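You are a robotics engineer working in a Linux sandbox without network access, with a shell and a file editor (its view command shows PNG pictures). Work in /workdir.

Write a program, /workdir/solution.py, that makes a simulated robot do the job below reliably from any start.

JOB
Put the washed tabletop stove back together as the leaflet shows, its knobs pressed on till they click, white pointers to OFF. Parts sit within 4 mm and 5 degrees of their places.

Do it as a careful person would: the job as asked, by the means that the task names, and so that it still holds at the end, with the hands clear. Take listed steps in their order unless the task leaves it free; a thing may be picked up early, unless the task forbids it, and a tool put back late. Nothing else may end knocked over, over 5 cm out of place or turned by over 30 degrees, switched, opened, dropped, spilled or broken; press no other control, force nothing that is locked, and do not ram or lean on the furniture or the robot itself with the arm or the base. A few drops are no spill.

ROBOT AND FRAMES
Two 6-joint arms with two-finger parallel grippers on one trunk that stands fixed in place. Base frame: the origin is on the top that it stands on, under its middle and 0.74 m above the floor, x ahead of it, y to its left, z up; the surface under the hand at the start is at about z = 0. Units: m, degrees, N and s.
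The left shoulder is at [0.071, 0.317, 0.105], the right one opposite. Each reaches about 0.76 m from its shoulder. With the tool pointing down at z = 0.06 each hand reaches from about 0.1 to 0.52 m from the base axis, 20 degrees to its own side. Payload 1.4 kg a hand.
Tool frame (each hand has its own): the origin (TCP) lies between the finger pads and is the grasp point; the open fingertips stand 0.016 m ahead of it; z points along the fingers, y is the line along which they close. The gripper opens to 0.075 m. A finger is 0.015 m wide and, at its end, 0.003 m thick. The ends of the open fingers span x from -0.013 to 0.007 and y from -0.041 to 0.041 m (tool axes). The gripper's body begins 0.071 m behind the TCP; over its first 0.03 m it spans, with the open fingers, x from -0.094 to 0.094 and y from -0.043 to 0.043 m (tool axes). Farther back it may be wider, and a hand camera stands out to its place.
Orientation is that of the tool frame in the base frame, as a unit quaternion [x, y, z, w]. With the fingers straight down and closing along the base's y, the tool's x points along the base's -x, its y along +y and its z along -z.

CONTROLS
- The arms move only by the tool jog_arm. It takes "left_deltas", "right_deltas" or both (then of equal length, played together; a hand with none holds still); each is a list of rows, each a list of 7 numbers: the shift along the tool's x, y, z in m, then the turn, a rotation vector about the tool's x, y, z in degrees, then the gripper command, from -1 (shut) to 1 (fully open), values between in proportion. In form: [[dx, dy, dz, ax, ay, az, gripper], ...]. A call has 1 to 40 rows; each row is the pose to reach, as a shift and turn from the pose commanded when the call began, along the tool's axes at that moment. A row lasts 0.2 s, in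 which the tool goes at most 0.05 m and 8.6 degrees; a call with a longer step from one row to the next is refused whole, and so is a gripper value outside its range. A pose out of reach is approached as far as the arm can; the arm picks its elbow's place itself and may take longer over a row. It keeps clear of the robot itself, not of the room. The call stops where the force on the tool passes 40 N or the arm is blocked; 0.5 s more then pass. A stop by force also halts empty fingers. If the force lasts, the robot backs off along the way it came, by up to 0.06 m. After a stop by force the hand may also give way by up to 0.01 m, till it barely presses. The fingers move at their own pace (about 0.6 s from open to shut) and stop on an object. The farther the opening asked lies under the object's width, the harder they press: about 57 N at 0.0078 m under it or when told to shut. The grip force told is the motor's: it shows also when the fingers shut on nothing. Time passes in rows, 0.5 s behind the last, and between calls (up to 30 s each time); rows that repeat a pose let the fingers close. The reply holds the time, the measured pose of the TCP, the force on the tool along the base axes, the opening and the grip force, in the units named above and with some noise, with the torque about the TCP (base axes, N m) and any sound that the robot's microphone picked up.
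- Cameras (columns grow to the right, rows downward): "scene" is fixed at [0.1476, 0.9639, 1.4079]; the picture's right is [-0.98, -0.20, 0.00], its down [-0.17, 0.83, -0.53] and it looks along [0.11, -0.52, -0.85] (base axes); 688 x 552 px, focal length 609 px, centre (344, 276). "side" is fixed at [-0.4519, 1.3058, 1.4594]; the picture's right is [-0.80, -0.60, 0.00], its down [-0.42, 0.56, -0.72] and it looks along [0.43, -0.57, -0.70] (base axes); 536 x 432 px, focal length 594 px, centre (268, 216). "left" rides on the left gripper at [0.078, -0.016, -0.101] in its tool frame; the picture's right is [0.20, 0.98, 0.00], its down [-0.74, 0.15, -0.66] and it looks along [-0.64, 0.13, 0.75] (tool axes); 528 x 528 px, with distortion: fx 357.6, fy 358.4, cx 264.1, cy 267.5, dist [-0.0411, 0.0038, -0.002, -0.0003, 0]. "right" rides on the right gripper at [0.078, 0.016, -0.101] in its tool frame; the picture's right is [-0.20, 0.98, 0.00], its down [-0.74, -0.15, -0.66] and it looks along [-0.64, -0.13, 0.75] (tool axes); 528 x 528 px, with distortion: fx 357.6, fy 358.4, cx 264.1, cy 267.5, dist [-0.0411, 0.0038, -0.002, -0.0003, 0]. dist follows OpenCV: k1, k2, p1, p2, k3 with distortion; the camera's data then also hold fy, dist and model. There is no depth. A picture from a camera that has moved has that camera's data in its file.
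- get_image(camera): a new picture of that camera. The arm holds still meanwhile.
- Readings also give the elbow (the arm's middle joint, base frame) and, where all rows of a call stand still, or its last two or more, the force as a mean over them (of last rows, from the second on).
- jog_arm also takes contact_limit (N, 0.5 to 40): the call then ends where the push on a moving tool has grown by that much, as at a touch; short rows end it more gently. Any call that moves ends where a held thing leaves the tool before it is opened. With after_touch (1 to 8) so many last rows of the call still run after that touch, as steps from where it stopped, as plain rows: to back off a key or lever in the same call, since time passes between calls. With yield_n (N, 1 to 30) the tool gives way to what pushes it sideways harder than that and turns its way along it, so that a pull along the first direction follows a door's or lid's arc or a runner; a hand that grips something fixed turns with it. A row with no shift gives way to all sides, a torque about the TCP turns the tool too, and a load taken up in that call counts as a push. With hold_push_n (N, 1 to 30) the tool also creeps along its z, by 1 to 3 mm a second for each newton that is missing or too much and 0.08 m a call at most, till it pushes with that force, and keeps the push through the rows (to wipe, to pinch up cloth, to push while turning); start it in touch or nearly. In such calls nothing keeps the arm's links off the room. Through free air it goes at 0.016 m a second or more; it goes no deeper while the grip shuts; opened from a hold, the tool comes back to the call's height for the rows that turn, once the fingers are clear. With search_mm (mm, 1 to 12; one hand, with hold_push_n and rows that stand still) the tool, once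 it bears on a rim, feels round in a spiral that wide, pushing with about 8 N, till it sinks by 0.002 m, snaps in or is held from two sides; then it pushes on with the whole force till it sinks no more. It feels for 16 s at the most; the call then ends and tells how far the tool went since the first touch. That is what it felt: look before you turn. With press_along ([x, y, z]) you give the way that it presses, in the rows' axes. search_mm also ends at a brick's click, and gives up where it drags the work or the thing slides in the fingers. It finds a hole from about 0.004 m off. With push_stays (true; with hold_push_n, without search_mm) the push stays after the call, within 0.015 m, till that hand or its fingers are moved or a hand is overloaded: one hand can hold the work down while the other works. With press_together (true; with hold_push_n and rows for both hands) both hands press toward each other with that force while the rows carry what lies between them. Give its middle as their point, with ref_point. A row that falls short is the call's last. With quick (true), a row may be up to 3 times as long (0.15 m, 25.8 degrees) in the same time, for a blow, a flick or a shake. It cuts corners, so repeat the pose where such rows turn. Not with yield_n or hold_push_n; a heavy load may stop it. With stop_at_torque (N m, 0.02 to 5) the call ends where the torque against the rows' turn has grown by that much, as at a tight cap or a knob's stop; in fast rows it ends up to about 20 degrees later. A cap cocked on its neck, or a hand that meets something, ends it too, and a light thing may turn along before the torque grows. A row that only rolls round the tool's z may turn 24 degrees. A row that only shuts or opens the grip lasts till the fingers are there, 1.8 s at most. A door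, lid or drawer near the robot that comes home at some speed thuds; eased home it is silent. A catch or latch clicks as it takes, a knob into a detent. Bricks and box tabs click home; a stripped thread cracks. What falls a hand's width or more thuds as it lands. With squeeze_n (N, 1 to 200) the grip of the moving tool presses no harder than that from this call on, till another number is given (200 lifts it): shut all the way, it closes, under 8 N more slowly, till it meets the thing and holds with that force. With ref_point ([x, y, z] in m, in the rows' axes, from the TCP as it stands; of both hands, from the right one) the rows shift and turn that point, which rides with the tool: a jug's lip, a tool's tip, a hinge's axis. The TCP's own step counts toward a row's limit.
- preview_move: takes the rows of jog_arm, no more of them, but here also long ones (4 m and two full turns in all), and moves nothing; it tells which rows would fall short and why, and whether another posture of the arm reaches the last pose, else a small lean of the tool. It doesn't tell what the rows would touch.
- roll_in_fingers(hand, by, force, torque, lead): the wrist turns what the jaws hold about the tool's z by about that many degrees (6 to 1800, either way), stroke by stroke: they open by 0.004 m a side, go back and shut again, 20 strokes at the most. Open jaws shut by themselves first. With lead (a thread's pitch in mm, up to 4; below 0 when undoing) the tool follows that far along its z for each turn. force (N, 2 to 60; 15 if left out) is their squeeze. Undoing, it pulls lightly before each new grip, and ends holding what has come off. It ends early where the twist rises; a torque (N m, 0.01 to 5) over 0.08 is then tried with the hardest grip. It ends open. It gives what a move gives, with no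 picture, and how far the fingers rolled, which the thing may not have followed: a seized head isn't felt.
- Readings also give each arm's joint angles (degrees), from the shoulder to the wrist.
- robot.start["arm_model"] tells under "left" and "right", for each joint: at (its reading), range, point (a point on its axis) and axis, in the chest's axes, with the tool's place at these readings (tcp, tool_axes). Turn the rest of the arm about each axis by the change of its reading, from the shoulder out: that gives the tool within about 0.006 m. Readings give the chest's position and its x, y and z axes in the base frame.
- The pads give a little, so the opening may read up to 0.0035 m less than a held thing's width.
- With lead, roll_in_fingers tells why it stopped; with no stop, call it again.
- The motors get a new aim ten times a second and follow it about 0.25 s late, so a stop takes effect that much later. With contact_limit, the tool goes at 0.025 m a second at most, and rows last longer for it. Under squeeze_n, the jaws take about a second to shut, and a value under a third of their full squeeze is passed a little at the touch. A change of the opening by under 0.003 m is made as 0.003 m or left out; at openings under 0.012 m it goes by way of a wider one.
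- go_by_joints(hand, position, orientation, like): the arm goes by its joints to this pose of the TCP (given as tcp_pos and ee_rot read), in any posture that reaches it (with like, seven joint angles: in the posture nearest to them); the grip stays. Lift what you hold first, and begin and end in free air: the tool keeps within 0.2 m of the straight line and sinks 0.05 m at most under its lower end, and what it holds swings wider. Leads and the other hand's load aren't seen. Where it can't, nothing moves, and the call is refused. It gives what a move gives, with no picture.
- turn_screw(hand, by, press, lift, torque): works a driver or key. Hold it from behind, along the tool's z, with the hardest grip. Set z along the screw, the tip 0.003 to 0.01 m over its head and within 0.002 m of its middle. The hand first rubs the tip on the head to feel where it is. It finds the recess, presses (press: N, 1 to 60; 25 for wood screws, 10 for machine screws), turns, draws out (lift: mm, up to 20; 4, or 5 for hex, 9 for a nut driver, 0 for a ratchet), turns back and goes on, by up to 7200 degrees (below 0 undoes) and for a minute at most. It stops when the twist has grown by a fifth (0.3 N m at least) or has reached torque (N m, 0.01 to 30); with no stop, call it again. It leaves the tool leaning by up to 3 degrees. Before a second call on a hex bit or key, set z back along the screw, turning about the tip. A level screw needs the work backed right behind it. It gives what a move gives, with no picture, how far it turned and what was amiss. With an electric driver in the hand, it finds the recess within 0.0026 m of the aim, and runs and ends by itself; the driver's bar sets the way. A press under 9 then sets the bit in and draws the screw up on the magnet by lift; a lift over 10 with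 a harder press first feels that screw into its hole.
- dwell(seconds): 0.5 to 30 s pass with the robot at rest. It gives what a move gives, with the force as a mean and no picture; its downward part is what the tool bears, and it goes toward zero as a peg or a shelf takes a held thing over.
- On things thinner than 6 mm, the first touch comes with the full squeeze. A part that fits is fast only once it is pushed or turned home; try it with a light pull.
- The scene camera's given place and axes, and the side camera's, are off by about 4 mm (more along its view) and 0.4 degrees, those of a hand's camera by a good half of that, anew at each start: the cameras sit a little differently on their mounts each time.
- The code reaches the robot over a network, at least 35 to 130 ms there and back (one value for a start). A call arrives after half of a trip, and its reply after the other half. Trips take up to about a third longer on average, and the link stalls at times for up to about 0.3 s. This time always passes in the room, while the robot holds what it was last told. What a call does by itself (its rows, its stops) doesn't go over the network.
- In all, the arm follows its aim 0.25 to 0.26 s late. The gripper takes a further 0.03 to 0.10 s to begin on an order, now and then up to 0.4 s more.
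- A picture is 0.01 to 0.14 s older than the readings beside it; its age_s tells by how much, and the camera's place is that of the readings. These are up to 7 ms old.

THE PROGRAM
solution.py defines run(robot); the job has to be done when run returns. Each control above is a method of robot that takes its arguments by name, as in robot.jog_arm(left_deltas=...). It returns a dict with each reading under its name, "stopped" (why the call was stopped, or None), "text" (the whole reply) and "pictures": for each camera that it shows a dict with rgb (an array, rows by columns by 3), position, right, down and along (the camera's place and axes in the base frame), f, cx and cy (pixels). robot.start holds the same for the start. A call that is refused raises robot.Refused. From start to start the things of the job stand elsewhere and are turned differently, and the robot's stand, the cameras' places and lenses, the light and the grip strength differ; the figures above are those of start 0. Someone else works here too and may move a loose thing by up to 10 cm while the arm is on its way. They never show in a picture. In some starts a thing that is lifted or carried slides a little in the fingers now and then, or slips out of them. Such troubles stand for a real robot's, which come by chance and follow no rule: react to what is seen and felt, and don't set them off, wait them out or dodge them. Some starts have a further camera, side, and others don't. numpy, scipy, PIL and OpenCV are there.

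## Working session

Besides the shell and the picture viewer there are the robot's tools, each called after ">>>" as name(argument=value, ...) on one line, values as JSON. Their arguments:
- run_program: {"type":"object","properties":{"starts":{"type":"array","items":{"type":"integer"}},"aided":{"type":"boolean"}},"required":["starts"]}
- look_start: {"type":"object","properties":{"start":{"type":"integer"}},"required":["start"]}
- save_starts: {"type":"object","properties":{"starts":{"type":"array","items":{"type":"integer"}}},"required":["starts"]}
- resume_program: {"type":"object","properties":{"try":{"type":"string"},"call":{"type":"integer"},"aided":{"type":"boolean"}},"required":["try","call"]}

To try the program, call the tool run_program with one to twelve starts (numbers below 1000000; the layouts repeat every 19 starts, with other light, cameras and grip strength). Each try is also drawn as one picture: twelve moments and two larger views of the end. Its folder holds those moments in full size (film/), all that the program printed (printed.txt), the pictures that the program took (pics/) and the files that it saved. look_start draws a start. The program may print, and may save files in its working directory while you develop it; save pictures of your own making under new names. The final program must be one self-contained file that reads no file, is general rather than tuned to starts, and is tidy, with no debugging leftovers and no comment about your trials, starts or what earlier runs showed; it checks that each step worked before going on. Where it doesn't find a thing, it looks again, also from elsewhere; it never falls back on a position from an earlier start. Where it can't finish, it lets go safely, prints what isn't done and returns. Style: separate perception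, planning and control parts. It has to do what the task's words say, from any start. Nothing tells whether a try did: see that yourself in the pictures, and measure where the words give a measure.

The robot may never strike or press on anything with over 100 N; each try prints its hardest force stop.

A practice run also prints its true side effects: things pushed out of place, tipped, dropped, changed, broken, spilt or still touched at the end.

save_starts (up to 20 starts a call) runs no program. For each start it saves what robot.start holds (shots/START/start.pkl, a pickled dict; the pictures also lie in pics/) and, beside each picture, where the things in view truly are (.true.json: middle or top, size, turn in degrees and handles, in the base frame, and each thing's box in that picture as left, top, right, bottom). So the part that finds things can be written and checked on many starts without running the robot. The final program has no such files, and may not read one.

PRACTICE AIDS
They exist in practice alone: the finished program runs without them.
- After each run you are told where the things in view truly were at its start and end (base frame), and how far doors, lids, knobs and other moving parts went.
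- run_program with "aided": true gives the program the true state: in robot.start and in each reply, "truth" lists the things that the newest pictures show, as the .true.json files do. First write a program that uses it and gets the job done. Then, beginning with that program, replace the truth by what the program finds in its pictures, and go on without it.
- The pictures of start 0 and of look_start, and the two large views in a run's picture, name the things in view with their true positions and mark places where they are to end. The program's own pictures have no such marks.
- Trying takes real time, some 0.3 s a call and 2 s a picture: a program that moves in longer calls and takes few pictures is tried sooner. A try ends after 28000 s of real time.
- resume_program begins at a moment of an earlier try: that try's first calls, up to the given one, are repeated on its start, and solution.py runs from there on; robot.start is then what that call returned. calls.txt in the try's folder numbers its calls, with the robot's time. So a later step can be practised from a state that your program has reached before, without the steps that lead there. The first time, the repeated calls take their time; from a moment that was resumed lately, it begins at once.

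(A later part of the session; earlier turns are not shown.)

```bash
cd /workdir; cat src/c_vision.py
```

```text
# ======================================================================
# Perception
# ======================================================================
def camera_pose(picture):
    u, _, vt = np.linalg.svd(np.array([picture["right"], picture["down"], picture["along"]]).T)
    return pose(u @ vt, picture["position"])


class Lens:
    """A camera's projection, and the pixels that the hand which carries it leaves free."""

    def __init__(self, picture, mount=None, opening=FULL_OPENING):
        self.size = np.array(picture["rgb"].shape[1::-1])
        self.focal = np.array([picture["f"], picture.get("fy", picture["f"])], float)
        self.centre = np.array([picture["cx"], picture["cy"]], float)
        self.bend = np.array(picture.get("dist", np.zeros(5)), float)
        free = np.ones(self.size[::-1], np.uint8)
        if mount is not None:
            housing = [[x, y, -0.062] for x in (-0.1, 0.008) for y in (-0.12, 0.12)]
            for corners in (finger_points(opening, 1), finger_points(opening, -1), housing):
                pixels = self.pixels(apply(inv(mount), corners)).astype(np.int32)
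                cv2.fillConvexPoly(free, cv2.convexHull(pixels), 0)
            free = cv2.erode(free, cv2.getStructuringElement(cv2.MORPH_ELLIPSE, (11, 11)))
        self.room = cv2.distanceTransform(np.pad(free, 1), cv2.DIST_L2, 3)[1:-1, 1:-1]
        self.room[[0, -1], :] = self.room[:, [0, -1]] = 0

    def pixels(self, local):
        flat = np.clip(local[..., :2] / np.maximum(local[..., 2:], 1e-3), -2, 2)
        x, y = flat[..., 0], flat[..., 1]
        r = x * x + y * y
        k1, k2, p1, p2, k3 = self.bend
        gain = 1 + r * (k1 + r * (k2 + r * k3))
        return np.stack([x * gain + 2 * p1 * x * y + p2 * (r + 2 * x * x),
                         y * gain + p1 * (r + 2 * y * y) + 2 * p2 * x * y], -1) * self.focal + self.centre

    def lookup(self, table, pixels):
        index = np.clip(np.nan_to_num(pixels) + 0.5, 0, self.size - 1).astype(int)
        return table[index[..., 1], index[..., 0]]

    def shows(self, local, margin=3):
        return (self.lookup(self.room, self.pixels(local)) > margin) & (local[..., 2] > 0.03)


class View:
    """A picture with the pose it was taken from."""

    def __init__(self, picture, lens, frame):
        self.rgb = np.ascontiguousarray(picture["rgb"]).astype(np.float32)
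        self.lens, self.frame = lens, frame
        self.hues = None

    @property
    def eye(self):
        return self.frame[:3, 3]

    def local(self, points):
        return (points - self.eye) @ self.frame[:3, :3]

    def project(self, points):
        return self.lens.pixels(self.local(points))

    def shows(self, points, margin=3):
        return self.lens.shows(self.local(points), margin)

    def sample(self, image, pixels):
        pixels = pixels.astype(np.float32)
        return cv2.remap(image, pixels[..., 0], pixels[..., 1], cv2.INTER_LINEAR,
                         borderMode=cv2.BORDER_REPLICATE)

    def slopes(self, points, normals):
        """How many pixels along its normal a point's image moves per metre that it shifts."""
        local = self.local(points)
        sideways = normals * self.lens.focal
        depthwise = -(sideways * local[:, :2]).sum(1) / local[:, 2]
        return np.c_[sideways, depthwise] / local[:, 2:] @ self.frame[:3, :3].T

    def normals(self, points, tangents):
        along = unit(self.project(points + 1e-4 * tangents) - self.project(points))
        return np.c_[along[:, 1], -along[:, 0]]

    def unhidden(self, points, bodies):
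        """Which points none of the bodies (shape, pose) covers."""
        clear = np.ones(len(points), bool)
        rays = points - self.eye
        for shape, frame in bodies:
            near = norm(np.cross(unit(rays), frame[:3, 3] - self.eye)) < shape.reach
            if near.any():
                first = shape.hit(apply(inv(frame), self.eye), rays[near] @ frame[:3, :3])
                clear[near] &= first > 1 - 0.0015 / norm(rays[near])
        return clear


def visible_edges(view, shape, frame, step, others=(), outline_only=False):
    """World points and image normals of those edges of a shape which the view can show.

    With outline_only, just the edges against the background, their normals pointing outwards.
    """
    eye = apply(inv(frame), view.eye)
    points, tangents = shape.edges(eye, step)
    keep = view.shows(apply(frame, points))
    points, tangents = points[keep], tangents[keep]
    rays = points - eye
    aside = unit(np.cross(rays, tangents)) * 0.0004
    depth = shape.hit(eye, np.vstack([rays, rays + aside, rays - aside])).reshape(3, -1)
    slack = 1 - 0.0013 / norm(rays)
    keep = (depth[0] > slack) & (np.maximum(depth[1], depth[2]) > slack)
    if outline_only:
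        keep &= np.isinf(depth[1]) != np.isinf(depth[2])
        tangents = tangents * np.where(np.isinf(depth[1]), -1, 1)[:, None]
    points, tangents = apply(frame, points[keep]), tangents[keep] @ frame[:3, :3].T
    keep = view.unhidden(points, others)
    return points[keep], view.normals(points[keep], tangents[keep])


def profiles(view, points, normals, reach, image=None):
    """Colours, or the values of another image, along each point's normal in half-pixel steps."""
    steps = np.arange(-reach, reach + 0.1, 0.5)
    pixels = view.project(points)[:, None] + normals[:, None] * steps[:, None]
    return view.sample(view.rgb if image is None else image, pixels), steps


def best_peak(response, steps, width):
    """Offset and height of each row's best local maximum, favouring those near the middle."""
    inner = response[:, 1:-1]
    peaks = inner * (inner >= response[:, 2:]) * (inner > response[:, :-2])
    index = (np.sqrt(np.maximum(peaks, 0)) * np.exp(-0.25 * (steps[1:-1] / width) ** 2)).argmax(1)
    rows = np.arange(len(index))
    a, b, c = (response[rows, index + k] for k in range(3))
    return steps[index + 1] + 0.25 * np.clip((a - c) / (a - 2 * b + c - 1e-6), -1, 1), peaks[rows, index]


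def match_edges(view, points, normals, width):
    """Rows of (point, slope, offset in pixels, weight) for the image edges near model edges."""
    if not len(points):
        return np.zeros((0, 8))
    colours, steps = profiles(view, points, normals, np.ceil(2 * width) + 2)
    change = colours[:, 2:] - colours[:, :-2]
    grey = change.mean(2)
    response = np.sqrt(grey ** 2 + 4 * change.var(2))
    offsets, heights = best_peak(response, steps[1:-1], width)
    return np.c_[points, view.slopes(points, normals), offsets, np.clip((heights - 2) / 6, 0, 1)]


def adjust(measure, expected, pivot, spread, widths, start=None):
    """Fit a pose to what measure(pose, width) finds, by robust Gauss-Newton steps.

    The pose may differ from the expected one by a shift and turn of the given spread in the
    pivot's frame. Returns the pose and the information that the measurements hold on those six.
    """
    prior = np.diag(1 / np.asarray(spread) ** 2)
    twist = np.zeros(6) if start is None else to_vector(inv(pivot) @ start @ inv(expected) @ pivot)
    for width in widths:
        moved = pivot @ from_vector(twist)
        found = measure(moved @ inv(pivot) @ expected, width)
        slopes, offsets = found[:, 3:6], found[:, 6]
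        rows = np.c_[slopes @ pivot[:3, :3], np.cross(found[:, :3] - moved[:3, 3], slopes) @ pivot[:3, :3]]
        step, scale = np.zeros(6), 1.5 * width
        for _ in range(5):
            weights = found[:, 7] / (1 + ((offsets - rows @ step) / scale) ** 2) / (1.5 * width) ** 2
            information = rows.T @ (rows * weights[:, None])
            step = np.linalg.solve(information + prior, rows.T @ (weights * offsets) - prior @ twist)
            scale = max(0.5 * width, 0.6 * scale)
        twist = twist + step
    return pivot @ from_vector(twist) @ inv(pivot) @ expected, information


# ----------------------------------------------------------------------
# The stove
# ----------------------------------------------------------------------
@functools.lru_cache(None)
def word_template(word, cell):
    fine = cell / MM / 8
    half = np.array([int((0.015 if word == "OFF" else 0.012) / cell), int(0.007 / cell)])
    image = np.zeros((2 * half[::-1] + 1) * 8, np.uint8)
    for stroke in WORDS[word][1]:
        line = np.round((np.array(stroke) / fine + (2 * half + 1) * 4 - 0.5) * 16).astype(np.int32)
        cv2.polylines(image, [line], False, 255, round(1.65 / fine), cv2.LINE_8, 4)
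    image = cv2.resize(image.astype(np.float32), None, fx=0.125, fy=0.125, interpolation=cv2.INTER_AREA)
    return cv2.GaussianBlur(-image, (0, 0), 0.0005 / cell)


def word_likeness(view, stove, word, place, cells, cell):
    """Correlation with a word for shifts of up to so many cells, rows to -x and columns to -y."""
    template = word_template(word, cell)
    rows, columns = (np.arange(-n - cells, n + cells + 1) for n in np.array(template.shape) // 2)
    y, x = np.meshgrid(place[1] - columns * cell, place[0] - rows * cell)
    pixels = view.project(apply(stove, np.stack([x, y, 0 * x], -1)))
    patch = view.sample(view.rgb, pixels).mean(2)
    grain = np.random.default_rng(0).normal(0, 2, patch.shape).astype(np.float32)
    likeness = cv2.matchTemplate(patch + grain, template, cv2.TM_CCOEFF_NORMED)
    middle = pixels[template.shape[0] // 2:, template.shape[1] // 2:][:len(likeness), :len(likeness)]
    return likeness * (view.lens.lookup(view.lens.room, middle) > 8)


def match_words(view, stove, width, others):
    """Two measurement rows for each word that is found near its expected place."""
    places = apply(stove, [place for _, place in LETTERING])
    cell = 0.001 if width > 3 else 0.0005
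    cells = int(np.ceil(0.0022 * width / cell))
    found = [np.zeros((0, 8))]
    usable = view.unhidden(places, others) & view.shows(places, 0)
    for (word, place), point, use in zip(LETTERING, places, usable):
        if not use:
            continue
        likeness = word_likeness(view, stove, word, place, cells, cell)
        i, j = np.unravel_index(likeness.argmax(), likeness.shape)
        if likeness[i, j] < 0.68 or min(i, j) == 0 or max(i, j) == 2 * cells:
            continue
        a, b, c = np.array([likeness[i - 1:i + 2, j], likeness[i, j - 1:j + 2]]).T
        away = (np.array([i, j]) + 0.5 * (a - c) / (a - 2 * b + c - 1e-9) - cells) * cell
        offset = view.project(point - stove[:3, :2] @ away) - view.project(point)
        twice = np.array([point, point])
        found.append(np.c_[twice, view.slopes(twice, np.eye(2)), offset, [12, 12]])
    return np.vstack(found)


def match_plate_rim(view, stove, width, others):
    """Measurement rows for the line where the white plate meets the green casing."""
    corners = np.array([[1, 1, 0], [-1, 1, 0], [-1, -1, 0], [1, -1, 0], [1, 1, 0]])
    corners = corners * [PLATE_DEPTH / 2, PLATE_WIDTH / 2, 0]
    share = np.linspace(0.03, 0.97, 45)[:, None]
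    points = apply(stove, np.vstack([a + share * (b - a) for a, b in zip(corners, corners[1:])]))
    tangents = np.repeat(unit(np.diff(corners, axis=0)), len(share), 0) @ stove[:3, :3].T
    keep = view.shows(points, 6) & view.unhidden(points, others)
    if not keep.any():
        return np.zeros((0, 8))
    points, outwards = points[keep], -view.normals(points[keep], tangents[keep])
    colours, steps = profiles(view, points, outwards, np.ceil(2 * width) + 5)
    inside, outside = np.log(colours[:, 2:-14] + 3), np.log(colours[:, 10:-6] + 3)
    greener = (outside - inside) @ [-1, 1, 0]
    drop = (colours[:, 6:-10] - colours[:, 10:-6])[..., 0]
    plausible = (np.ptp(inside, axis=2) < 0.45) * np.clip(0.5 + 4 * greener, 0, 1)
    rough, heights = best_peak(drop * plausible, steps[8:-8], 2 * width)
    near = abs(steps[8:-8] - rough[:, None]) < 1.6
    offsets, _ = best_peak(np.where(near, drop, 0), steps[8:-8], 100)
    return np.c_[points, view.slopes(points, outwards), offsets, heights > 15]


def search_stove(view, stove, reach):
    """The stove's pose shifted to where most of its words match."""
    cells, votes = int(reach / 0.001), 0
    for word, place in LETTERING:
        likeness = np.clip(word_likeness(view, stove, word, place, cells, 0.001) - 0.5, 0, 1)
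        votes = votes + cv2.GaussianBlur(cv2.dilate(likeness, np.ones((13, 13))), (0, 0), 3)
    i, j = np.unravel_index(votes.argmax(), votes.shape)
    return stove @ shift((cells - i) * 0.001, (cells - j) * 0.001)


def legible_words(view, stove, others):
    places = apply(stove, [place for _, place in LETTERING])
    rays = places - view.eye
    clear = view.shows(places, 20) & view.unhidden(places, others)
    return (clear & (-rays[:, 2] / norm(rays) ** 2 > 1.2)).sum()


def sight_stove(view, stove, doubt, others=()):
    """The stove's pose as a view shows it, the information on it, and the count of words seen.

    doubt is how far, in metres, the camera may be from where it is believed to be. The count
    is zero if too many of the words that should be legible weren't found.
    """
    def measure(frame, width):
        carry = frame @ inv(stove)
        fittings = [(shape, frame @ place) for shape, place in FITTINGS]
        covers = [(shape, carry @ place) for shape, place in others] + fittings
        found = [match_words(view, frame, width, covers)]
        counts.append(len(found[0]) // 2)
        if width < 9:
            found.append(match_plate_rim(view, frame, width, covers))
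        for shape, place in fittings if width < 2.5 else ():
            if view.shows(place[:3, 3], 0):
                edges = visible_edges(view, shape, place, 0.003, covers)
                found.append(match_edges(view, *edges, width) * ([1] * 7 + [0.4]))
        return np.vstack(found)

    counts, results = [], []
    if doubt > 0.004:
        start = search_stove(view, stove, 3 * doubt)
        searches = [(start, (8, 7, 4, 2, 1.2, 1)), (start, (18, 12, 12, 7, 4, 2, 1.2, 1))]
        searches += [(start @ pose(rot_z(turn * DEG)), (10, 10, 7, 4, 2, 1.2, 1)) for turn in (-5, 5)]
    else:
        searches = [(stove, (4, 2, 1.2, 1) if doubt > 0.0015 else (2, 1.2, 1))]
    for start, widths in searches:
        frame, information = adjust(measure, stove, view.frame, [doubt] * 3 + [4 * doubt] * 3, widths, start)
        missing = legible_words(view, frame, others) - counts[-1]
        results.append((frame, information, counts[-1] if missing <= counts[-1] // 4 else 0))
        if missing <= 0 and counts[-1] >= 5:
            break
    return max(results, key=lambda result: result[2])


def guess_stove(view):
    """Rough pose of the stove in a wide view: a pale rectangle in a green frame."""
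    cell, best = 0.003, (-np.inf, None)
    x, y = np.meshgrid(np.arange(-0.1, 0.75, cell), np.arange(-0.7, 0.7, cell), indexing="ij")
    points = np.stack([x, y, 0 * x + PLATE_HEIGHT], -1)
    colours = np.log(view.sample(view.rgb, view.project(points)) + 8)
    pale = colours[..., 1:].mean(2)
    green = np.clip(colours[..., 1] - np.maximum(colours[..., 0], colours[..., 2] - 0.1), 0, 0.25)
    u, v = np.meshgrid(np.arange(-60, 61) * cell, np.arange(-95, 96) * cell, indexing="ij")
    for yaw in np.arange(-24, 25, 2) * DEG:
        depth, across = u * np.cos(yaw) + v * np.sin(yaw), v * np.cos(yaw) - u * np.sin(yaw)
        beyond = np.maximum(abs(depth) - PLATE_DEPTH / 2, abs(across) - PLATE_WIDTH / 2)
        inner, outer = (-0.03 < beyond) & (beyond < 0), (0 < beyond) & (beyond < 0.018)
        contrast = (inner / inner.sum() - outer / outer.sum()).astype(np.float32)
        score = cv2.filter2D(pale, -1, contrast) - 5 * cv2.filter2D(green, -1, contrast)
        index = np.unravel_index(score.argmax(), score.shape)
        if score[index] > best[0]:
            best = score[index], pose(rot_z(yaw), points[index])
    return best[1]


def fingertip(view, expected):
    """The pixel of a fingertip's end if it stands out against a bright ground, else NaN."""
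    u, v = np.round(expected).astype(int) - 24
    patch = view.rgb[v:v + 48, u:u + 48].mean(2)
    low, high = np.percentile(patch, 3), np.percentile(patch, 70)
    darkness = np.clip((high - patch) / max(high - low, 1), 0, 1)
    _, labels = cv2.connectedComponents((darkness > 0.55).astype(np.uint8))
    finger = (labels == np.bincount(labels[-1], minlength=2)[1:].argmax() + 1) & (labels > 0)
    top = (finger.sum(1) >= 2).argmax()
    if high < 1.8 * low + 10 or not 4 <= top < 40 or finger[top + 4].sum() > 16:
        return np.full(2, np.nan)
    column = np.nonzero(finger[top:top + 4])[1].mean()
    cut = darkness[top - 3:top + 4, max(0, round(column) - 1):round(column) + 2].mean(1)
    return np.array([u + column, v + top + 3.5 - (cut / cut[-1]).clip(0, 1).sum()])


class Calibration:
    """Both arms' errors and the stove's pose, fitted to all sightings of stove and fingertips."""
    WORKING_POSES = pose(tool_rotation(0, np.array([0, 0.4])), [[0.25, 0, -0.03], [0.45, 0, 0]])

    def __init__(self, mounts, stove):
        self.arms = {name: ArmModel(SIDE[name], mount) for name, mount in mounts.items()}
        self.stove = self.guess = stove
        self.sightings = {name: [] for name in mounts}
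        self.tips = {name: [] for name in mounts}
        self.lenses = {}

    def add_fingertips(self, name, view):
        """Note where a view has the ends of the fully open fingers."""
        self.lenses[name] = view.lens
        expected = view.lens.pixels(apply(inv(self.arms[name].nominal_mount), FINGERTIPS))
        found = np.array([fingertip(view, pixel) for pixel in expected])
        self.tips[name] += [(k, pixel) for k, pixel in enumerate(found) if np.isfinite(pixel).all()]

    def tip_misfit(self, name, mount):
        gaps = []
        for k, point in enumerate(FINGERTIPS):
            pixels = np.array([pixel for finger, pixel in self.tips[name] if finger == k]).reshape(-1, 2)
            agree = (norm(pixels[:, None] - pixels) < 1).sum(1)
            if agree.max(initial=0) >= 2:
                gap = self.lenses[name].pixels(apply(inv(mount), point)) - pixels[agree.argmax()]
                gaps += list(gap / 0.8)
        return gaps

    def add(self, name, q, read_camera, stove_in_camera, information):
        play = np.diag([0.0003 ** 2] * 3 + [(0.09 * DEG) ** 2] * 3)
        scatter = np.linalg.inv(information + np.diag([1e2] * 3 + [10] * 3)) + play
        weight = np.linalg.cholesky(np.linalg.inv(scatter)).T
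        self.sightings[name].append((q, read_camera, stove_in_camera, weight))
        self.solve()

    def misfit(self, name, errors, move):
        """Weighted residuals of one arm: six for each sighting, then its prior knowledge."""
        side = SIDE[name]
        model = ArmModel(side, self.arms[name].nominal_mount, errors)
        working = shift(*arm_base(side)) @ self.WORKING_POSES
        tip_error = model.tool(inverse(side, working))[:, :3, 3] - working[:, :3, 3] + 0.004 * UP
        prior = np.r_[(errors - ArmModel.USUAL) / ArmModel.SPREAD, tip_error.ravel() / 0.007,
                      self.tip_misfit(name, model.mount)]
        if not self.sightings[name]:
            return np.zeros((0, 6)), prior
        q, read_camera, seen, weight = map(np.array, zip(*self.sightings[name]))
        gap = to_vector(inv(model.camera(q, read_camera)) @ self.moved(move) @ inv(seen))
        return (weight @ gap[..., None])[..., 0], prior

    def moved(self, move):
        return self.guess @ pose(rot_z(move[2]), (move[0], move[1], 0))

    def solve(self):
        count = len(ArmModel.USUAL)
        state = np.concatenate([model.errors for model in self.arms.values()]
                               + [to_vector(inv(self.guess) @ self.stove)[[0, 1, 5]]])
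        for _ in range(3):
            normal = np.diag([0.0] * 2 * count + [1 / 0.03 ** 2] * 2 + [1 / 0.15 ** 2])
            gradient = normal @ state
            for k, name in enumerate(self.arms):
                own = np.r_[k * count + np.arange(count), -3, -2, -1]
                trials = state[own] + 1e-6 * np.eye(len(own) + 1, len(own), -1)
                results = [self.misfit(name, trial[:-3], trial[-3:]) for trial in trials]
                trust = 1 / np.sqrt(1 + (results[0][0] ** 2).sum(1, keepdims=True) / 25)
                residuals = np.array([np.r_[(gaps * trust).ravel(), prior] for gaps, prior in results])
                slopes = (residuals[1:] - residuals[0]) / 1e-6
                normal[np.ix_(own, own)] += slopes @ slopes.T
                gradient[own] += slopes @ residuals[0]
            state = state - np.linalg.solve(normal, gradient)
        self.stove = self.moved(state[-3:])
        for k, (name, model) in enumerate(self.arms.items()):
            self.arms[name] = ArmModel(model.side, model.nominal_mount, state[k * count:][:count])
```

```bash
cd /workdir; cat src/d_parts.py
```

```text
# ----------------------------------------------------------------------
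# The loose parts
# ----------------------------------------------------------------------
# How a family looks from above: its hues, and the radii in mm that it fills and leaves free.
LOOKS = {"bowl": (("cool", "light"), [(25, 48)], [(0, 16), (59, 67)]),
         "ring": (("brass",), [(0, 22)], [(36, 44)]),
         "cover": (("cool", "dark"), [(0, 17)], [(35, 43)]),
         "support": (("cool", "dark"), [(54, 61)], [(41, 48), (68, 75)]),
         "knob": (("red",), [(0, 14)], [(26, 34)]),
         "guard": (("cool", "dark"), [], [])}
# Shiny side walls mirror the wood, so of these parts only the top keeps its hue.
TOPS = {kind: Shape([(0, kind.radius / MM, top - 0.5, top)])
        for kind, top in [(BOWL, 14)] + [(cover, 13.1) for cover in COVERS]}
TOPS[GUARD] = Shape(boxes=[(0, -4, 4, -200, 200, 67, 75)])
GAPS = {KNOB: Shape(boxes=[POINTER]), BOWL: Shape([(0, 21.3, 2.5, 3)])}
MOST_OBLIQUE = {"bowl": 76, "ring": 85, "cover": 62, "support": 72, "knob": 80}
FAMILIES = ("bowl", "ring", "cover", "support", "knob")
STRIPE = np.array([[x, 0, 25.2] for x in (3, 5.5, 8, 10.5, 13)]) * MM
PRONGS = np.vstack([[[r, 0, z] for r, z in ((38, 40), (44, 40), (50, 40), (56, 40), (60, 40), (60, 30), (60, 22))]
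                    @ rot_z(yaw * DEG).T for yaw in (45, 135, 225, 315)]) * MM


def hues(view):
    """Maps of how brass, red, cool (unlike wood), dark and light each pixel is."""
    if view.hues is None:
        logs = np.log(cv2.GaussianBlur(view.rgb, (0, 0), 0.8) + 6)
        u, v = logs[..., 0] - logs[..., 1], logs[..., 1] - logs[..., 2]
        view.hues = {"brass": np.clip((v - 0.6 * u - 0.17) / 0.16, 0, 1),
                     "red": np.clip((u - 0.7 * v - 0.27) / 0.3, 0, 1),
                     "cool": np.clip(0.5 - u - v, 0, 0.8) * 2, "dark": -logs.mean(2) * 0.7}
        view.hues["light"] = -view.hues["dark"]
        red = view.hues["red"]
        holes = cv2.morphologyEx(red, cv2.MORPH_CLOSE, np.ones((13, 13))) - red
        view.hues["stripe"] = cv2.GaussianBlur(holes * np.exp(logs[..., 1]) / 100, (0, 0), 2.5)
    return view.hues


def hue_at(view, hue, points):
    return view.lens.lookup(hues(view)[hue], view.project(points))


def seeds(view, family, level, covers):
    """Places on a level where the picture has a patch of the family's hue and size."""
    cell = 0.003
    names, filled, free = LOOKS[family]
    x, y = np.meshgrid(*(np.arange(-0.48, 0.48, cell) + middle for middle in view.eye[:2]), indexing="ij")
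    points = np.stack([x, y, 0 * x + level + 0.009], -1)
    valid = view.shows(points, 1) & (-unit(points - view.eye)[..., 2] > np.cos(68 * DEG))
    pixels, valid = view.project(points), valid.astype(np.float32)
    radius = np.hypot(*np.mgrid[-25:26, -25:26]) * cell / MM
    kernels = [sum((a <= radius) & (radius <= b) for a, b in zones).astype(np.float32) for zones in (filled, free)]
    shares = [cv2.filter2D(valid, -1, kernel / kernel.sum()) for kernel in kernels]
    score = 0
    for name in names:
        patch = view.sample(hues(view)[name], pixels) * valid
        inside, outside = (cv2.filter2D(patch, -1, kernel / kernel.sum()) / np.maximum(share, 0.1)
                           for kernel, share in zip(kernels, shares))
        score = np.maximum(score, (inside - outside) * (shares[0] > 0.55) * (shares[1] > 0.35))
    peaks = (score > 0.25) & (score == cv2.dilate(score, np.ones((11, 11))))
    places = points[peaks][np.argsort(-score[peaks])]
    return places[view.unhidden(places, covers)][:10] - 0.009 * UP


def edge_step(view, kind, frame):
    return max(0.002, min(kind.radius / 16, 0.0035), norm(frame[:3, 3] - view.eye) / 110)


def match_outline(view, kind, frame, width, covers):
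    """Measurement rows for the places near a part's outline where its hue ends."""
    step = edge_step(view, kind, frame)
    points, outwards = visible_edges(view, TOPS.get(kind, kind.shape), frame, 1.3 * step, covers, True)
    if kind in GAPS:
        inner, away = visible_edges(view, GAPS[kind], frame, 0.6 * step, covers, True)
        points, outwards = np.vstack([points, inner]), np.vstack([outwards, -away])
    if not len(points):
        return np.zeros((0, 8))
    drop = 0
    for name in LOOKS[kind.family][0]:
        values, steps = profiles(view, points, outwards, np.ceil(2 * width) + 3, hues(view)[name])
        drop = drop + np.maximum(values[:, :-4] - values[:, 4:], 0)
    offsets, heights = best_peak(drop + 1e-4, steps[2:-2], width)
    return np.c_[points, view.slopes(points, outwards), offsets, np.clip((heights - 0.04) / 0.12, 0, 1)]


def match_part(view, kind, frame, width, covers):
    return match_edges(view, *visible_edges(view, kind.shape, frame, edge_step(view, kind, frame), covers), width)


def fit(match, view, kind, frame, spread, widths, covers=(), start=None):
    """A part's pose that fits the picture, within a spread of the given pose."""
    return adjust(lambda trial, width: match(view, kind, trial, width, covers),
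                  frame, frame @ shift(z=kind.height / 2), spread, widths, start)[0]


def confirmed(found, slack):
    """The share of the measured edges that lie where they should."""
    return (found[:, 7] * np.exp(-0.5 * (found[:, 6] / slack) ** 2)).sum() / (len(found) + 3)


def agreement(match, view, kind, frame, covers=(), slack=0.9):
    return confirmed(match(view, kind, frame, slack, covers), slack)


def share_in_view(view, kind, frame, covers=()):
    points = apply(frame, outline(kind))
    return (view.shows(points) & view.unhidden(points, covers)).mean()


def has_hue(view, kind, frame):
    points = apply(frame, kind.face)
    points = points[view.shows(points, 1)]
    if not len(points):
        return False
    brass, red, cool = (hue_at(view, name, points).mean() for name in ("brass", "red", "cool"))
    if kind.family in ("ring", "knob"):
        return (brass if kind.family == "ring" else red) > 0.6
    around = hue_at(view, "cool", apply(frame, kind.face * [1.8, 1.8, 1])).mean()
    return brass < 0.3 and red < 0.3 and cool > max(0.45, around - 0.25 if kind.family == "cover" else 0)


def best_turn(view, kind, frame):
    """The pose turned about its axis to where a support's prongs or a knob's stripe are seen."""
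    if not kind.turns:
        return frame
    trials = frame @ pose(rot_z(np.linspace(0, 2 * np.pi / kind.turns, 36, False)))
    if kind is KNOB:
        return trials[hue_at(view, "stripe", apply(trials, STRIPE)).sum(1).argmax()]
    points = apply(trials, PRONGS)
    likeness = hue_at(view, "dark", points) - hues(view)["dark"].min() + hue_at(view, "cool", points)
    seen = view.shows(points, 0)
    return trials[np.where(seen, likeness, np.median(likeness)).sum(1).argmax()]


def upright(frame, level):
    return pose(rot_z(yaw_of(frame)), (frame[0, 3], frame[1, 3], level))


def slide_to(view, kind, frame, level):
    """The pose moved along the line of sight until its underside is on a level."""
    ray = apply(frame, UP * kind.height / 2) - view.eye
    return shift(*(ray * (level - frame[2, 3]) / ray[2])) @ frame


def rated(view, kind, frame, covers):
    """A part at a pose, with how well edges, outline and hue bear it out."""
    edges = agreement(match_part, view, kind, frame, covers)
    border = agreement(match_outline, view, kind, frame, covers, 1.5)
    return Thing(kind, frame, np.sqrt(edges * border) * has_hue(view, kind, frame), norm(frame[:3, 3] - view.eye))


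def fit_lying(view, kind, frame, covers):
    """A part that lies flat near the given pose."""
    spread = [0.01, 0.01, 0.005, DEG / 2, DEG / 2, 0.3]
    trial = fit(match_outline, view, kind, best_turn(view, kind, frame), spread, (7, 4), covers)
    trial = best_turn(view, kind, shift(z=frame[2, 3] - trial[2, 3]) @ trial)
    rough = fit(match_outline, view, kind, trial, spread, (4, 2), covers)
    if agreement(match_outline, view, kind, rough, covers, 2.5) < 0.35:
        return Thing(kind, rough)
    starts = [rough] + [slide_to(view, kind, rough, frame[2, 3] + dz) for dz in (0.003, -0.007)
                        if kind in (KNOB, BOWL) and abs(rough[2, 3] - frame[2, 3] - dz) > 0.003]
    fits = [fit(match_part, view, kind, start, spread, (2, 1.2, 1, 1), covers) for start in starts]
    return max((rated(view, kind, trial, covers) for trial in fits), key=lambda thing: thing.score)


def fit_leaning(view, kind, frame, covers):
    """A part that lies tilted over an edge, near the given pose."""
    lean = min(0.45, 0.01 / kind.radius)
    spread = [0.008, 0.008, 0.004, lean / 2, lean / 2, 0.3]
    middle = shift(z=kind.height / 2)
    trials = []
    for heading in np.arange(0, 360, 60 if kind is KNOB else 120) * DEG:
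        trial = frame @ middle @ pose(rot_z(heading) @ rot_y(lean) @ rot_z(-heading)) @ inv(middle)
        for widths in ((5, 3), (3, 2)):
            trial = fit(match_outline, view, kind, best_turn(view, kind, trial), spread, widths, covers)
        trials.append(rated(view, kind, fit(match_part, view, kind, trial, spread, (2.5, 1.5, 1), covers), covers))
    return max(trials, key=lambda thing: thing.score)


def identify(view, family, place, covers):
    """The part of a family that best explains the picture at a place, or None."""
    kinds = [kind for kind in KINDS if kind.family == family]
    flat = [fit_lying(view, kind, shift(*place), covers) for kind in kinds]
    best = max(flat, key=lambda thing: thing.score - 3 * abs(thing.frame[2, 3] - place[2]))
    if 0.15 < best.score < 0.78 and family != "cover":
        for thing in sorted(flat, key=lambda thing: -thing.score)[:2]:
            tilted = fit_leaning(view, thing.kind, upright(slide_to(view, thing.kind, thing.frame, place[2]), place[2]), covers)
            if tilted.score > best.score + 0.04 and 5 * DEG < tilt_of(tilted.frame) < min(0.75, 0.016 / thing.kind.radius):
                best = tilted
    facing = unit(view.eye - best.middle) @ best.frame[:3, 2] > np.cos(MOST_OBLIQUE[family] * DEG)
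    plausible = facing and abs(best.frame[2, 3] - place[2]) < 0.006 + 0.05 * norm(view.eye - place)
    return best if plausible and best.score > 0.6 and share_in_view(view, best.kind, best.frame, covers) > 0.65 else None


def track(view, kind, frame, spread, covers, doubt):
    """A part near an expected pose, up to doubt pixels away; its score is the share of edges found."""
    widths = [width for width in (12, 8, 5, 3) if width <= doubt] + [2, 1.2, 1, 1]
    level = np.minimum(spread, [np.inf] * 3 + [0.01] * 2 + [np.inf])
    starts = [(frame, widths), (fit(match_part, view, kind, frame, level, widths[-6:-2], covers), widths[-3:]),
              (fit(match_outline, view, kind, frame, spread, widths[:-2], covers), widths[-4:])]
    fits = [fit(match_part, view, kind, frame, spread, tail, covers, start) for start, tail in starts]
    seen = [Thing(kind, trial, agreement(match_part, view, kind, trial, covers, 1.1),
                  norm(trial[:3, 3] - view.eye)) for trial in fits]
    return max(seen, key=lambda thing: thing.score - 0.5 * tilt_of(inv(frame) @ thing.frame))


def track_held(view, kind, tool, hold):
    """A part in the fingers, where it may have slid along the pads or turned between them."""
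    spread = [0.001] * 3 + [0.01] * 3 if kind is GUARD else [0.002] * 3 + [0.04] * 3
    seen = track(view, kind, tool @ hold, spread, [], 8)
    if seen.score < 0.55:
        tips = shift(z=0.01)
        slides = [shift(z=-drop) @ tool @ tips @ pose(rot_y(turn * DEG)) @ inv(tips) @ hold
                  for drop in (0, 0.005, 0.01) for turn in range(-40, 41, 8)]
        slides.sort(key=lambda frame: -agreement(match_part, view, kind, frame, [], 3))
        for frame in slides[:6]:
            slid = track(view, kind, frame, spread, [], 8)
            seen = slid if slid.score > seen.score + 0.05 else seen
    return seen


def rests_at(seen, target):
    """Whether a part that has been seen lies at a pose, as far as a picture can tell."""
    off = inv(target) @ seen.frame
    if seen.kind is GUARD:
        ends = np.array([[0, -0.19, 0], [0, 0.19, 0]])
        return seen.score > 0.45 and (abs(apply(off, ends) - ends) < [0.004, 0.005, 0.006]).all()
    turned = abs(yaw_of(off)) > 4.5 * DEG and seen.kind.turns
    return (seen.score > 0.5 and norm(off[:2, 3]) < 0.0045 and abs(off[2, 3]) < HOME
            and tilt_of(off) < 4.5 * DEG and not turned)


def sight_seat(view, kind, seat, covers):
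    """A seat's pose as a view shows what the part goes onto there; None if that isn't there."""
    shape, place = kind.guide
    middle = (seat @ place)[:3, 3]
    covers = [body for body in covers if body[0] is not shape or norm(body[1][:3, 3] - middle) > 0.02]

    def measure(frame, width):
        return match_edges(view, *visible_edges(view, shape, frame @ place, 0.0015, covers), width)

    seen, _ = adjust(measure, seat, seat, [0.002, 0.002, 0.0008] + [0.002] * 3, (5, 3, 2, 1.2, 1, 1))
    return seen if confirmed(measure(seen, 1.1), 1.1) > 0.35 else None


def track_guard(views, frame, spread, covers, slide=0.0):
    """The guard near an expected pose, or up to slide along its length, from several views at once."""
    def measure(trial, width):
        return np.vstack([match_part(view, GUARD, trial, width, covers) for view in views])

    def fitted(expected, *searches):
        fits = [adjust(measure, expected, expected @ shift(z=GUARD.height), spread, widths)[0] for widths in searches]
        return max(fits, key=lambda trial: confirmed(measure(trial, 1.1), 1.1))

    def support(trial):
        found = measure(trial, 1.5)
        return (confirmed(found, 1.5) - 0.35) * (len(found) + 3)

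    seen = fitted(frame, (12, 8, 5, 3, 2, 1.2, 1), (5, 3, 2, 1.2, 1))
    if slide:
        seen = max((seen @ shift(y=y) for y in np.arange(-slide, slide, 0.002)), key=support)
        seen = fitted(seen, (2, 1.2, 1, 1))
    return Thing(GUARD, seen, confirmed(measure(seen, 1.1), 1.1))


def overlap(a, b):
    if GUARD in (a.kind, b.kind):
        return a.kind is b.kind
    return norm(a.middle - b.middle) < 0.8 * (a.kind.radius + b.kind.radius)


def find_parts(view, families, level, covers):
    """All parts of the families that a view shows at about a level."""
    fits = [identify(view, family, place, covers) for family in families
            for place in seeds(view, family, level, covers)]
    found = []
    for thing in sorted(filter(None, fits), key=lambda thing: -thing.score - 3 * thing.kind.radius):
        if not any(overlap(thing, other) for other in found):
            found.append(thing)
    return found


def find_guard(views, level):
    """Rough pose of the guard standing on a level: a long grey bar at the height of its trim."""
    cell = 0.002
    x, y = np.meshgrid(np.arange(0, 0.75, cell), np.arange(-0.9, 0.9, cell), indexing="ij")
    points = np.stack([x, y, 0 * x + level + GUARD.height - 0.002], -1)
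    total, count = 0, 0
    for view in views:
        shown = (view.shows(points) & (norm(points - view.eye) < 0.5)).astype(np.float32)
        patch = view.sample(hues(view)["cool"] + 0.5 * hues(view)["dark"], view.project(points))
        ridge = np.clip(cv2.morphologyEx(patch, cv2.MORPH_TOPHAT, np.ones((9, 9))), 0, 0.4)
        total, count = total + ridge * shown, count + shown
    evidence = total / (count + 0.3)
    u, v = np.mgrid[-110:111, -110:111] * cell
    best = 0.05, None
    for yaw in np.arange(0, 180, 1.5) * DEG:
        across, along = abs(u * np.cos(yaw) + v * np.sin(yaw)), abs(v * np.cos(yaw) - u * np.sin(yaw))
        bar = (across < 0.004) & (along < 0.2)
        beside = (across < 0.014) & (along < 0.215) & ((across > 0.007) | (along > 0.203))
        score = cv2.filter2D(evidence, -1, (bar / bar.sum() - beside / beside.sum()).astype(np.float32))
        index = np.unravel_index(score.argmax(), score.shape)
        if score[index] > best[0]:
            best = score[index], pose(rot_z(yaw), (x[index], y[index], level))
    return best[1]
```

```bash
cd /workdir; cat src/e_motion.py src/f_grasps.py
```

```text
# ======================================================================
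# Planning
# ======================================================================
@functools.lru_cache(None)
def hand_spheres(side, opening):
    """Centres in the tool frame and radii that cover fingers, housing and camera."""
    fingers = np.vstack([finger_points(opening, sign, 5) for sign in (1, -1)])
    housing = [[x, y, -0.088] for x in np.linspace(-0.08, -0.008, 4) for y in (-0.03, 0, 0.03)]
    camera = [[x, y - 0.016 * side, z] for y in (-0.014, 0.014)
              for x, z in ((0.087, -0.09), (0.104, -0.111), (0.067, -0.108), (0.04, -0.115))]
    radii = np.r_[np.clip(-0.12 * fingers[:, 2], 0, None), [0.02] * len(housing), [0.005] * len(camera)]
    return np.vstack([fingers, housing, camera]), radii


def link_spheres(side, q):
    """Centres and radii that cover the arm from the elbow to the back of the hand."""
    tool, points, axes = chain(side, q)
    elbow, pitch, swivel = (points[..., k, :] for k in (2, 3, 4))
    links = [(elbow, pitch, 6), (swivel - 0.07 * axes[..., 4, :], swivel, 2),
             (swivel, tool[..., :3, 3] + tool[..., :3, :3] @ [-0.044, 0, -0.11], 2)]
    centres = [a + (b - a) * k / n for a, b, n in links for k in range(n + 1)]
    return np.stack(centres, -2), np.full(len(centres), 0.042)


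def arm_points(side, q):
    """Points spread over a whole arm."""
    tool, joints, _ = chain(side, q)
    return np.vstack([np.linspace(joints[0], joints[2], 4), link_spheres(side, q)[0],
                      apply(tool, hand_spheres(side, FULL_OPENING)[0][::12])])


def segment_distance(points, a, b):
    along, offset = (b - a)[:, None], points - a[:, None]
    share = np.clip((offset * along).sum(-1) / (along * along).sum(-1), 0, 1)
    return norm(offset - share[..., None] * along)


class Space:
    """The room that one arm has: floor, fixed and loose bodies, the other arm and its own links."""

    def __init__(self, model, bodies, other_arm, floor, tried=()):
        self.model, self.bodies, self.other_arm, self.floor = model, bodies, other_arm, floor
        self.tried = tried      # tool poses that have led to setbacks

    def gaps(self, points, radii, far=0.04):
        """Distance of each sphere from the nearest body, up to far."""
        gaps = np.full(points.shape[:-1], far) + radii
        low, high = points.min((0, 1)) - 0.09, points.max((0, 1)) + 0.09
        for shape, frame in self.bodies:
            if norm(frame[:3, 3] - np.clip(frame[:3, 3], low, high)) < shape.reach:
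                near = ((points - frame[:3, 3]) ** 2).sum(-1) < (shape.reach + far + radii) ** 2
                gaps[near] = np.minimum(gaps[near], shape.distance(apply(inv(frame), points[near])))
        return gaps - radii

    def distances(self, q, opening, load=None):
        """For each posture, how near arm, hand and load (points in the tool frame) come to
        any body, and the height of their lowest point."""
        q = np.atleast_2d(q)
        points, radii = hand_spheres(self.model.side, round(opening, 3))
        if load is not None:
            points, radii = np.vstack([points, load]), np.r_[radii, np.zeros(len(load))]
        points = apply(self.model.tool(q), points)
        joints = chain(self.model.side, q)[1]
        own = (segment_distance(points, joints[:, 1], joints[:, 2]) - radii).min(1) - 0.04
        if load is not None:
            own = np.minimum(own, segment_distance(points[:, -len(load):], joints[:, 2], joints[:, 3]).min(1) - 0.04)
        links, link_radii = link_spheres(self.model.side, q)
        coarse = np.concatenate([points[:, ::12], links], 1)
        apart = norm(coarse[:, :, None] - self.other_arm).min((1, 2)) - 0.1
        points, radii = np.concatenate([points, links], 1), np.r_[radii, link_radii]
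        return np.minimum.reduce([self.gaps(points, radii).min(1), apart, own]), (points[..., 2] - radii).min(1)

    def clearance(self, q, opening, load=None):
        gap, lowest = self.distances(q, opening, load)
        return np.minimum(gap, lowest - self.floor)

    def route(self, start, goal, opening, load=None):
        """Postures from start to goal that keep clear of everything, and how much they fall short of it."""
        ramp = 0.25 * np.linspace(0, 1, 33)
        ends = self.distances([start, goal], opening, load)
        wanted = [np.minimum(most, np.minimum(first + ramp, last + ramp[::-1]))
                  for most, (first, last) in zip((0.025, self.floor + 0.025), ends)]
        best = np.inf, None
        for path in detours(self.model.side, start, goal):
            if joint_room(path).min() < min(0, joint_room(path[[0, -1]]).min()) - DEG:
                continue
            gap, lowest = self.distances(path, opening, load)
            short = max((wanted[0] - gap).max(), 0.3 * (wanted[1] - lowest).max()) + 10 * max(-gap[1:-1].min(), 0)
            if short < best[0] - 0.001:
                best = short, path
            if short < 0.003:
                break
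        return best[1], best[0]


def detours(side, start, goal):
    """Paths between two postures: straight in the joints, then arched, then bent at random."""
    even = np.linspace(0, 1, 33)[:, None]
    share = even - 0.7 * np.sin(2 * np.pi * even) / (2 * np.pi)
    plateau = np.sin(np.pi / 2 * np.clip(np.minimum(share, 1 - share) / 0.3, 0, 1))

    def bent(arch, dwell, bulge=0.0):
        across = np.clip((share - dwell) / (1 - 2 * dwell), 0, 1)
        path = start + (goal - start) * across + bulge * np.sin(np.pi * across)
        rise = arch * DEG * plateau[:, 0]
        path[:, 1] -= rise
        path[:, 3] += np.clip(JOINT_HIGH[3] - 2 * DEG - path[:, 3], -90, rise)
        return path

    for arch, dwell in ((0, 0), (6, 0), (6, 0.2), (12, 0), (12, 0.2), (20, 0), (20, 0.25), (32, 0.25), (45, 0.3)):
        yield bent(arch, dwell)
    dice = np.random.default_rng(0)
    for _ in range(150):
        turret, fold, swivel, roll = dice.normal(0, [15, 20, 10, 25]) * DEG
        yield bent(dice.uniform(4, 30), dice.uniform(0.1, 0.3), np.array([turret, -fold, fold, 0, swivel, roll]))


def parking(space):
    """A folded posture, turned as far away from the other arm as there is room for."""
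    q = np.array([[heading * space.model.side, -8, 94, 78, 0, 0] for heading in range(75, 0, -10)]) * DEG
    return q[np.argmax(np.minimum(space.clearance(q, FULL_OPENING), 0.04))]


def viewpoints(model, target, distances):
    """Postures from which the hand's camera has the target in the free part of its picture."""
    heading = np.arctan2(*(target - arm_base(model.side))[1::-1])
    yaw, lean, distance = (grid.ravel() for grid in np.meshgrid(
        heading + np.arange(-90, 91, 18) * DEG, np.arange(-30, 51, 8) * DEG, distances))
    rot = tool_rotation(yaw, lean)
    ray = rot @ model.mount[:3, :3] @ unit(np.array([0, -0.42, 1]))
    q = model.joints(pose(rot, target - ray * distance[:, None] - rot @ model.mount[:3, 3]))
    return q[joint_room(q) > 3 * DEG]


def overviews(model):
    """Postures that hold the camera high over the arm's whole working area."""
    heading, reach, height, lean, turn = (grid.ravel() for grid in np.meshgrid(
        np.arange(-100, 101, 12.5) * DEG, [0.16, 0.24, 0.32, 0.4, 0.48], [0.13, 0.19, 0.25],
        np.arange(-20, 41, 10) * DEG, np.array([-70, 0, 70]) * DEG))
    place = np.c_[reach * np.cos(heading), reach * np.sin(heading), height] + arm_base(model.side) * [1, 1, 0]
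    q = model.joints(pose(tool_rotation(heading + turn, lean), place))
    return q[joint_room(q) > 3 * DEG]


def coverage(model, lens, q, points, margin, farthest):
    """For each posture, which points its picture would show well enough."""
    camera = model.tool(q) @ model.mount
    rays = points - camera[:, None, :3, 3]
    steep = -unit(rays)[..., 2] > np.cos(60 * DEG)
    return lens.shows(apply(inv(camera), points), margin) & steep & (norm(rays) < farthest)


def first_clear(space, q, costs, opening, least=0.02):
    """The cheapest of the postures that keeps its distance from everything, or None."""
    order = np.argsort(costs)[:np.isfinite(costs).sum()]
    for k in range(0, len(order), 20):
        batch = order[k:k + 20]
        clear = space.clearance(q[batch], opening) > least
        if clear.any():
            return q[batch[clear.argmax()]]
    return None


REGRIP_COST, SLANT_COST = 1.5, 2.5
LEANS = np.array([-35, -24, -12, 0, 8, 16, 24, 30, 35, 40, 45, 52, 60, 68])
# How far, in degrees, the jaws may be askew to a part and still right it as they close.
SLANTS = {"bowl": 12, "ring": 9, "cover": 4, "support": 15, "guard": 0, "knob": 18}


def pinch(place, heading, lean, tip, band):
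    """The tool's pose with its lowest point at the height tip, and its pads round place within a band of heights."""
    rot = tool_rotation(heading * DEG, lean * DEG)
    pad = np.array([[x, 0, z] for z in np.linspace(0.016, -0.02, 37) for x in np.arange(
        FINGER_FRONT, np.interp(-z, -FINGER[:, 0], FINGER[:, 1]), -MM)]) @ rot.T
    lift = tip * MM - pad[:, 2].min()
    touching = pad[(band[0] * MM <= pad[:, 2] + lift) & (pad[:, 2] + lift <= band[1] * MM)]
    return pose(rot, np.r_[np.array(place) * MM - touching[:, :2].mean(0), lift])


@functools.lru_cache(None)
def grips(kind):
    """The ways to hold a part: tool poses in its frame, widths between the pads, and costs."""
    across, prong = 2 * kind.radius / MM, 51 * np.sqrt(0.5)
    holds = {  # place, heading, height of the fingertips, band of heights that is gripped, width, cost
        "bowl": [((0, y), 0, 5.5, (5.5, 14), 2, 0) for y in (-51, 51)],
        "ring": [((0, 0), 0, tip, (tip, 17), across, cost) for tip, cost in ((4.5, 0), (8, 0.7))],
        "cover": [((0, 0), 0, 4.5, (6, 13.1), across, 0)],
        "support": [((prong, prong), heading, 28, (34, 44.5), 5.2, 0) for heading in (45, 225)],
        "guard": [((0, y), 90, 58, (67, 75), 8, abs(y) / 30) for y in (-60, -30, 0, 30)],
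        "knob": [((0, 0), heading, 12, (12, 25), 10.8, 0) for heading in (0, 180)]
                + [((0, 0), heading, 3, (3, 8.9), across, 2) for heading in range(0, 360, 20)],
    }[kind.family]
    rows = [(pinch(place, heading, lean, tip, band), width * MM, cost)
            for place, heading, tip, band, width, cost in holds for lean in LEANS]
    return tuple(np.array(column) for column in zip(*rows))


def alike(kind, frame):
    """All poses in which a part is as good as in the given one."""
    return frame @ pose(rot_z(np.linspace(0, 2 * np.pi, kind.turns or 36, False)))


def open_for(width):
    return min(width + 0.022, FULL_OPENING)


def hover_height(kind):
    return max(kind.lead, 0.014) + 0.026


def tool_costs(space, tools, opening, hover, floor):
    """How awkward each tool pose is to come down to from a height; inf if it can't be done."""
    q = space.model.joints(shift(z=hover) @ tools), space.model.joints(tools)
    room = np.minimum(joint_room(q[0]), joint_room(q[1]))
    usable = room > 3 * DEG
    costs = np.full(len(tools), np.inf)
    if usable.any():
        high, low = q[0][usable], q[1][usable]
        gap, lowest = space.distances(np.vstack([low, (low + high) / 2, high]), opening)
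        gap, lowest = gap.reshape(3, -1).min(0), lowest[:len(low)]
        lean = np.arccos(np.clip(-tools[usable, 2, 2], -1, 1))
        cost = ((lean / (28 * DEG)) ** 2 + np.clip(1.5 - room[usable] / (7 * DEG), 0, None) ** 2
                + np.clip(1.5 - low[:, 2] / (30 * DEG), 0, None) * 2 + np.clip(2 - gap / 0.006, 0, None) ** 2
                + (low[:, 4] / (45 * DEG)) ** 2 + (low[:, 5] / (150 * DEG)) ** 2)
        costs[usable] = np.where((gap > 0.002) & (lowest > floor + 0.001), cost, np.inf)
    for tried in space.tried:
        apart = norm((tools - tried)[:, :3, 3]) / 0.08 + norm((tools - tried)[:, :3, :3].reshape(-1, 9)) / 0.6
        costs += 2 * np.clip(1 - apart / 2, 0, None)
    return costs


def slanted(holds, widths, slant):
    """Grips with the hand tipped sideways about its fingertips, and raised to keep the lower one clear."""
    closing, tips = holds[:, :3, 1], apply(holds, [[0, 0, 0.014]])[:, 0]
    turn = pose(Rotation.from_rotvec(np.cross(closing, UP) * slant).as_matrix())
    rise = np.clip((widths / 2 + 0.011) * abs(np.sin(slant)) - 0.0025, 0, None)
    return pose(pos=tips + np.outer(rise, UP)) @ turn @ pose(pos=-tips) @ holds


def grip_costs(space, kind, frame, slant=0.0):
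    """For each of a part's grips: the cost of using it at a pose, the tool's pose, and the part's in the tool."""
    holds, widths, _ = grips(kind)
    turned = alike(kind, frame)
    tools = turned[:, None] @ slanted(holds, widths, slant)
    floor = max(apply(frame, outline(kind))[:, 2].min(), frame[2, 3] - 0.002)
    hover = hover_height(kind) + (0.02 if kind is GUARD else 0)
    costs = np.empty(tools.shape[:2])
    for width in np.unique(widths):
        some = tools[:, widths == width]
        costs[:, widths == width] = tool_costs(space, some.reshape(-1, 4, 4), open_for(width),
                                               hover, floor).reshape(some.shape[:2])
    best = costs.argmin(0)
    return (costs.min(0) + SLANT_COST * (slant != 0), tools[best, np.arange(len(holds))],
            inv(turned[best] @ holds) @ frame)


def tipping_cost(degrees):
    """The price of setting a part down on one edge, from where it rocks flat."""
    return np.where(abs(degrees) <= 30, (degrees / 15) ** 2, np.inf)


def tipped(kind, place, hold):
    """Poses in which a held part may be let go at a free place, level or on one edge, and their costs."""
    closing = hold[1, :3]
    angles = np.array([0] if kind is GUARD else [0, -10, 10, -20, 20, -30, 30])
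    turns = pose(Rotation.from_rotvec(np.outer(angles * DEG, closing)).as_matrix())
    turns[:, 2, 3] = -apply(turns, outline(kind))[..., 2].min(1)
    poses = place @ pose(rot_z(np.arange(36) * 10 * DEG if not kind.turns else np.zeros(1)))[:, None] @ turns
    return poses.reshape(-1, 4, 4), np.tile(tipping_cost(angles), len(poses))


@dataclasses.dataclass
class Transfer:
    """One arm takes a part with a grip and sets it down: on a seat, or where it can be gripped anew."""
    cost: float
    arm: str
    tool: np.ndarray
    hold: np.ndarray        # the part's pose in the tool frame once the pads have lined it up
    width: float
    target: np.ndarray
    final: bool


def plan_transfer(spaces, thing, seat, stops, arms=tuple(SIDE)):
    """The first leg of the easiest way to bring a part to a seat, with one stop if that helps."""
    kind = thing.kind
    _, widths, own = grips(kind)
    picks = [(name, *grip_costs(spaces[name], kind, thing.frame)) for name in arms]
    if min((pick[1] + own).min() for pick in picks) > SLANT_COST + 1 and SLANTS[kind.family]:
        picks += [(name, *grip_costs(spaces[name], kind, thing.frame, way * SLANTS[kind.family] * DEG))
                  for name in arms for way in (-1, 1)]
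    finals = {name: 1.5 * grip_costs(space, kind, seat)[0] for name, space in spaces.items()}

    def leg(places, target, extra, final):
        for name, costs, tools, holds in picks:
            costs = costs + own + places[name]
            k = costs.argmin()
            yield Transfer(costs[k] + extra, name, tools[k], holds[k], widths[k], target, final)

    best = min(leg(finals, seat, 0, True), key=lambda plan: plan.cost)
    least = min((pick[1] + own).min() for pick in picks) + min(costs.min() for costs in finals.values())
    for stop in stops if best.cost > least + REGRIP_COST else ():
        there = {name: grip_costs(space, kind, stop)[0] for name, space in spaces.items()}
        onward = REGRIP_COST + min((there[name] + own + finals[name]).min() for name in spaces)
        if not kind.stops_on_seats:
            there = {name: (costs.reshape(-1, 1, len(LEANS)) + tipping_cost(LEANS[:, None] - LEANS)).min(2).ravel()
                     for name, costs in there.items()}
        best = min(best, *leg({name: 0.6 * costs for name, costs in there.items()}, stop, onward, False),
                   key=lambda plan: plan.cost)
    return best if np.isfinite(best.cost) else None


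def descent(start, gate, end):
    """Heights for the rows of a straight way down, and the number of the row at the gate."""
    gate = min(gate, start - 0.012)
    above = np.linspace(start, gate, 8)
    return np.r_[above, np.linspace(gate, end, int((gate - end) / 0.003) + 2)[1:]], len(above) - 1


def threading(seat, first):
    """Poses that work the guard into its clips: the end on the side first (1 or -1) goes ahead.

    Each end is swept across its slot while it bears on the clip. Returns the poses and the gate's number.
    """
    marks = np.array([  # rows, and in mm: across, towards the first end, heights of the first and second end
        [0, 0, -4, 52, 56], [7, 0, -4, 30, 44], [3, 0, -4, 22, 36], [4, 2.5, -4, 20, 34], [5, -3, -4, 18, 32],
        [4, 0, -4, 15, 31], [5, 0, 2, 13, 29], [3, 0, 2, 11, 22], [4, 2, 2, 10, 20], [5, -2, 2, 9, 18],
        [3, 0, 2, 8, 15], [7, 0, 0, -3, -3]])
    rows = np.cumsum(marks[:, 0]).astype(int)
    x, y, low, high = (np.interp(np.arange(rows[-1] + 1), rows, column) * MM for column in marks.T[1:])
    first = first * np.sign(seat[1, 1])
    return seat @ pose(rot_x(first * (low - high) / 0.4), np.c_[x, first * y, (low + high) / 2]), rows[1]


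def centred(hold, planned):
    """A part's pose in the tool frame once the pads have lined it up as planned along their closing axis."""
    turn = Rotation.align_vectors([[0, 1, 0]], [hold[:3, :3] @ planned[1, :3]])[0].as_matrix()
    tips = shift(z=0.012)
    hold = tips @ pose(turn) @ inv(tips) @ hold
    return shift(y=planned[1, 3] - hold[1, 3]) @ hold


def settled(seen, before):
    """A newly seen pose, level if it is nearly so, and not spun about the axis of a round part."""
    frame = seen.frame
    if tilt_of(frame) < 3 * DEG and seen.kind is not GUARD:
        middle = shift(z=seen.kind.height / 2)
        frame = pose(rot_z(yaw_of(frame)), (frame @ middle)[:3, 3]) @ inv(middle)
    return frame if seen.kind.turns else frame @ pose(rot_z(yaw_of(inv(frame) @ before)))
```

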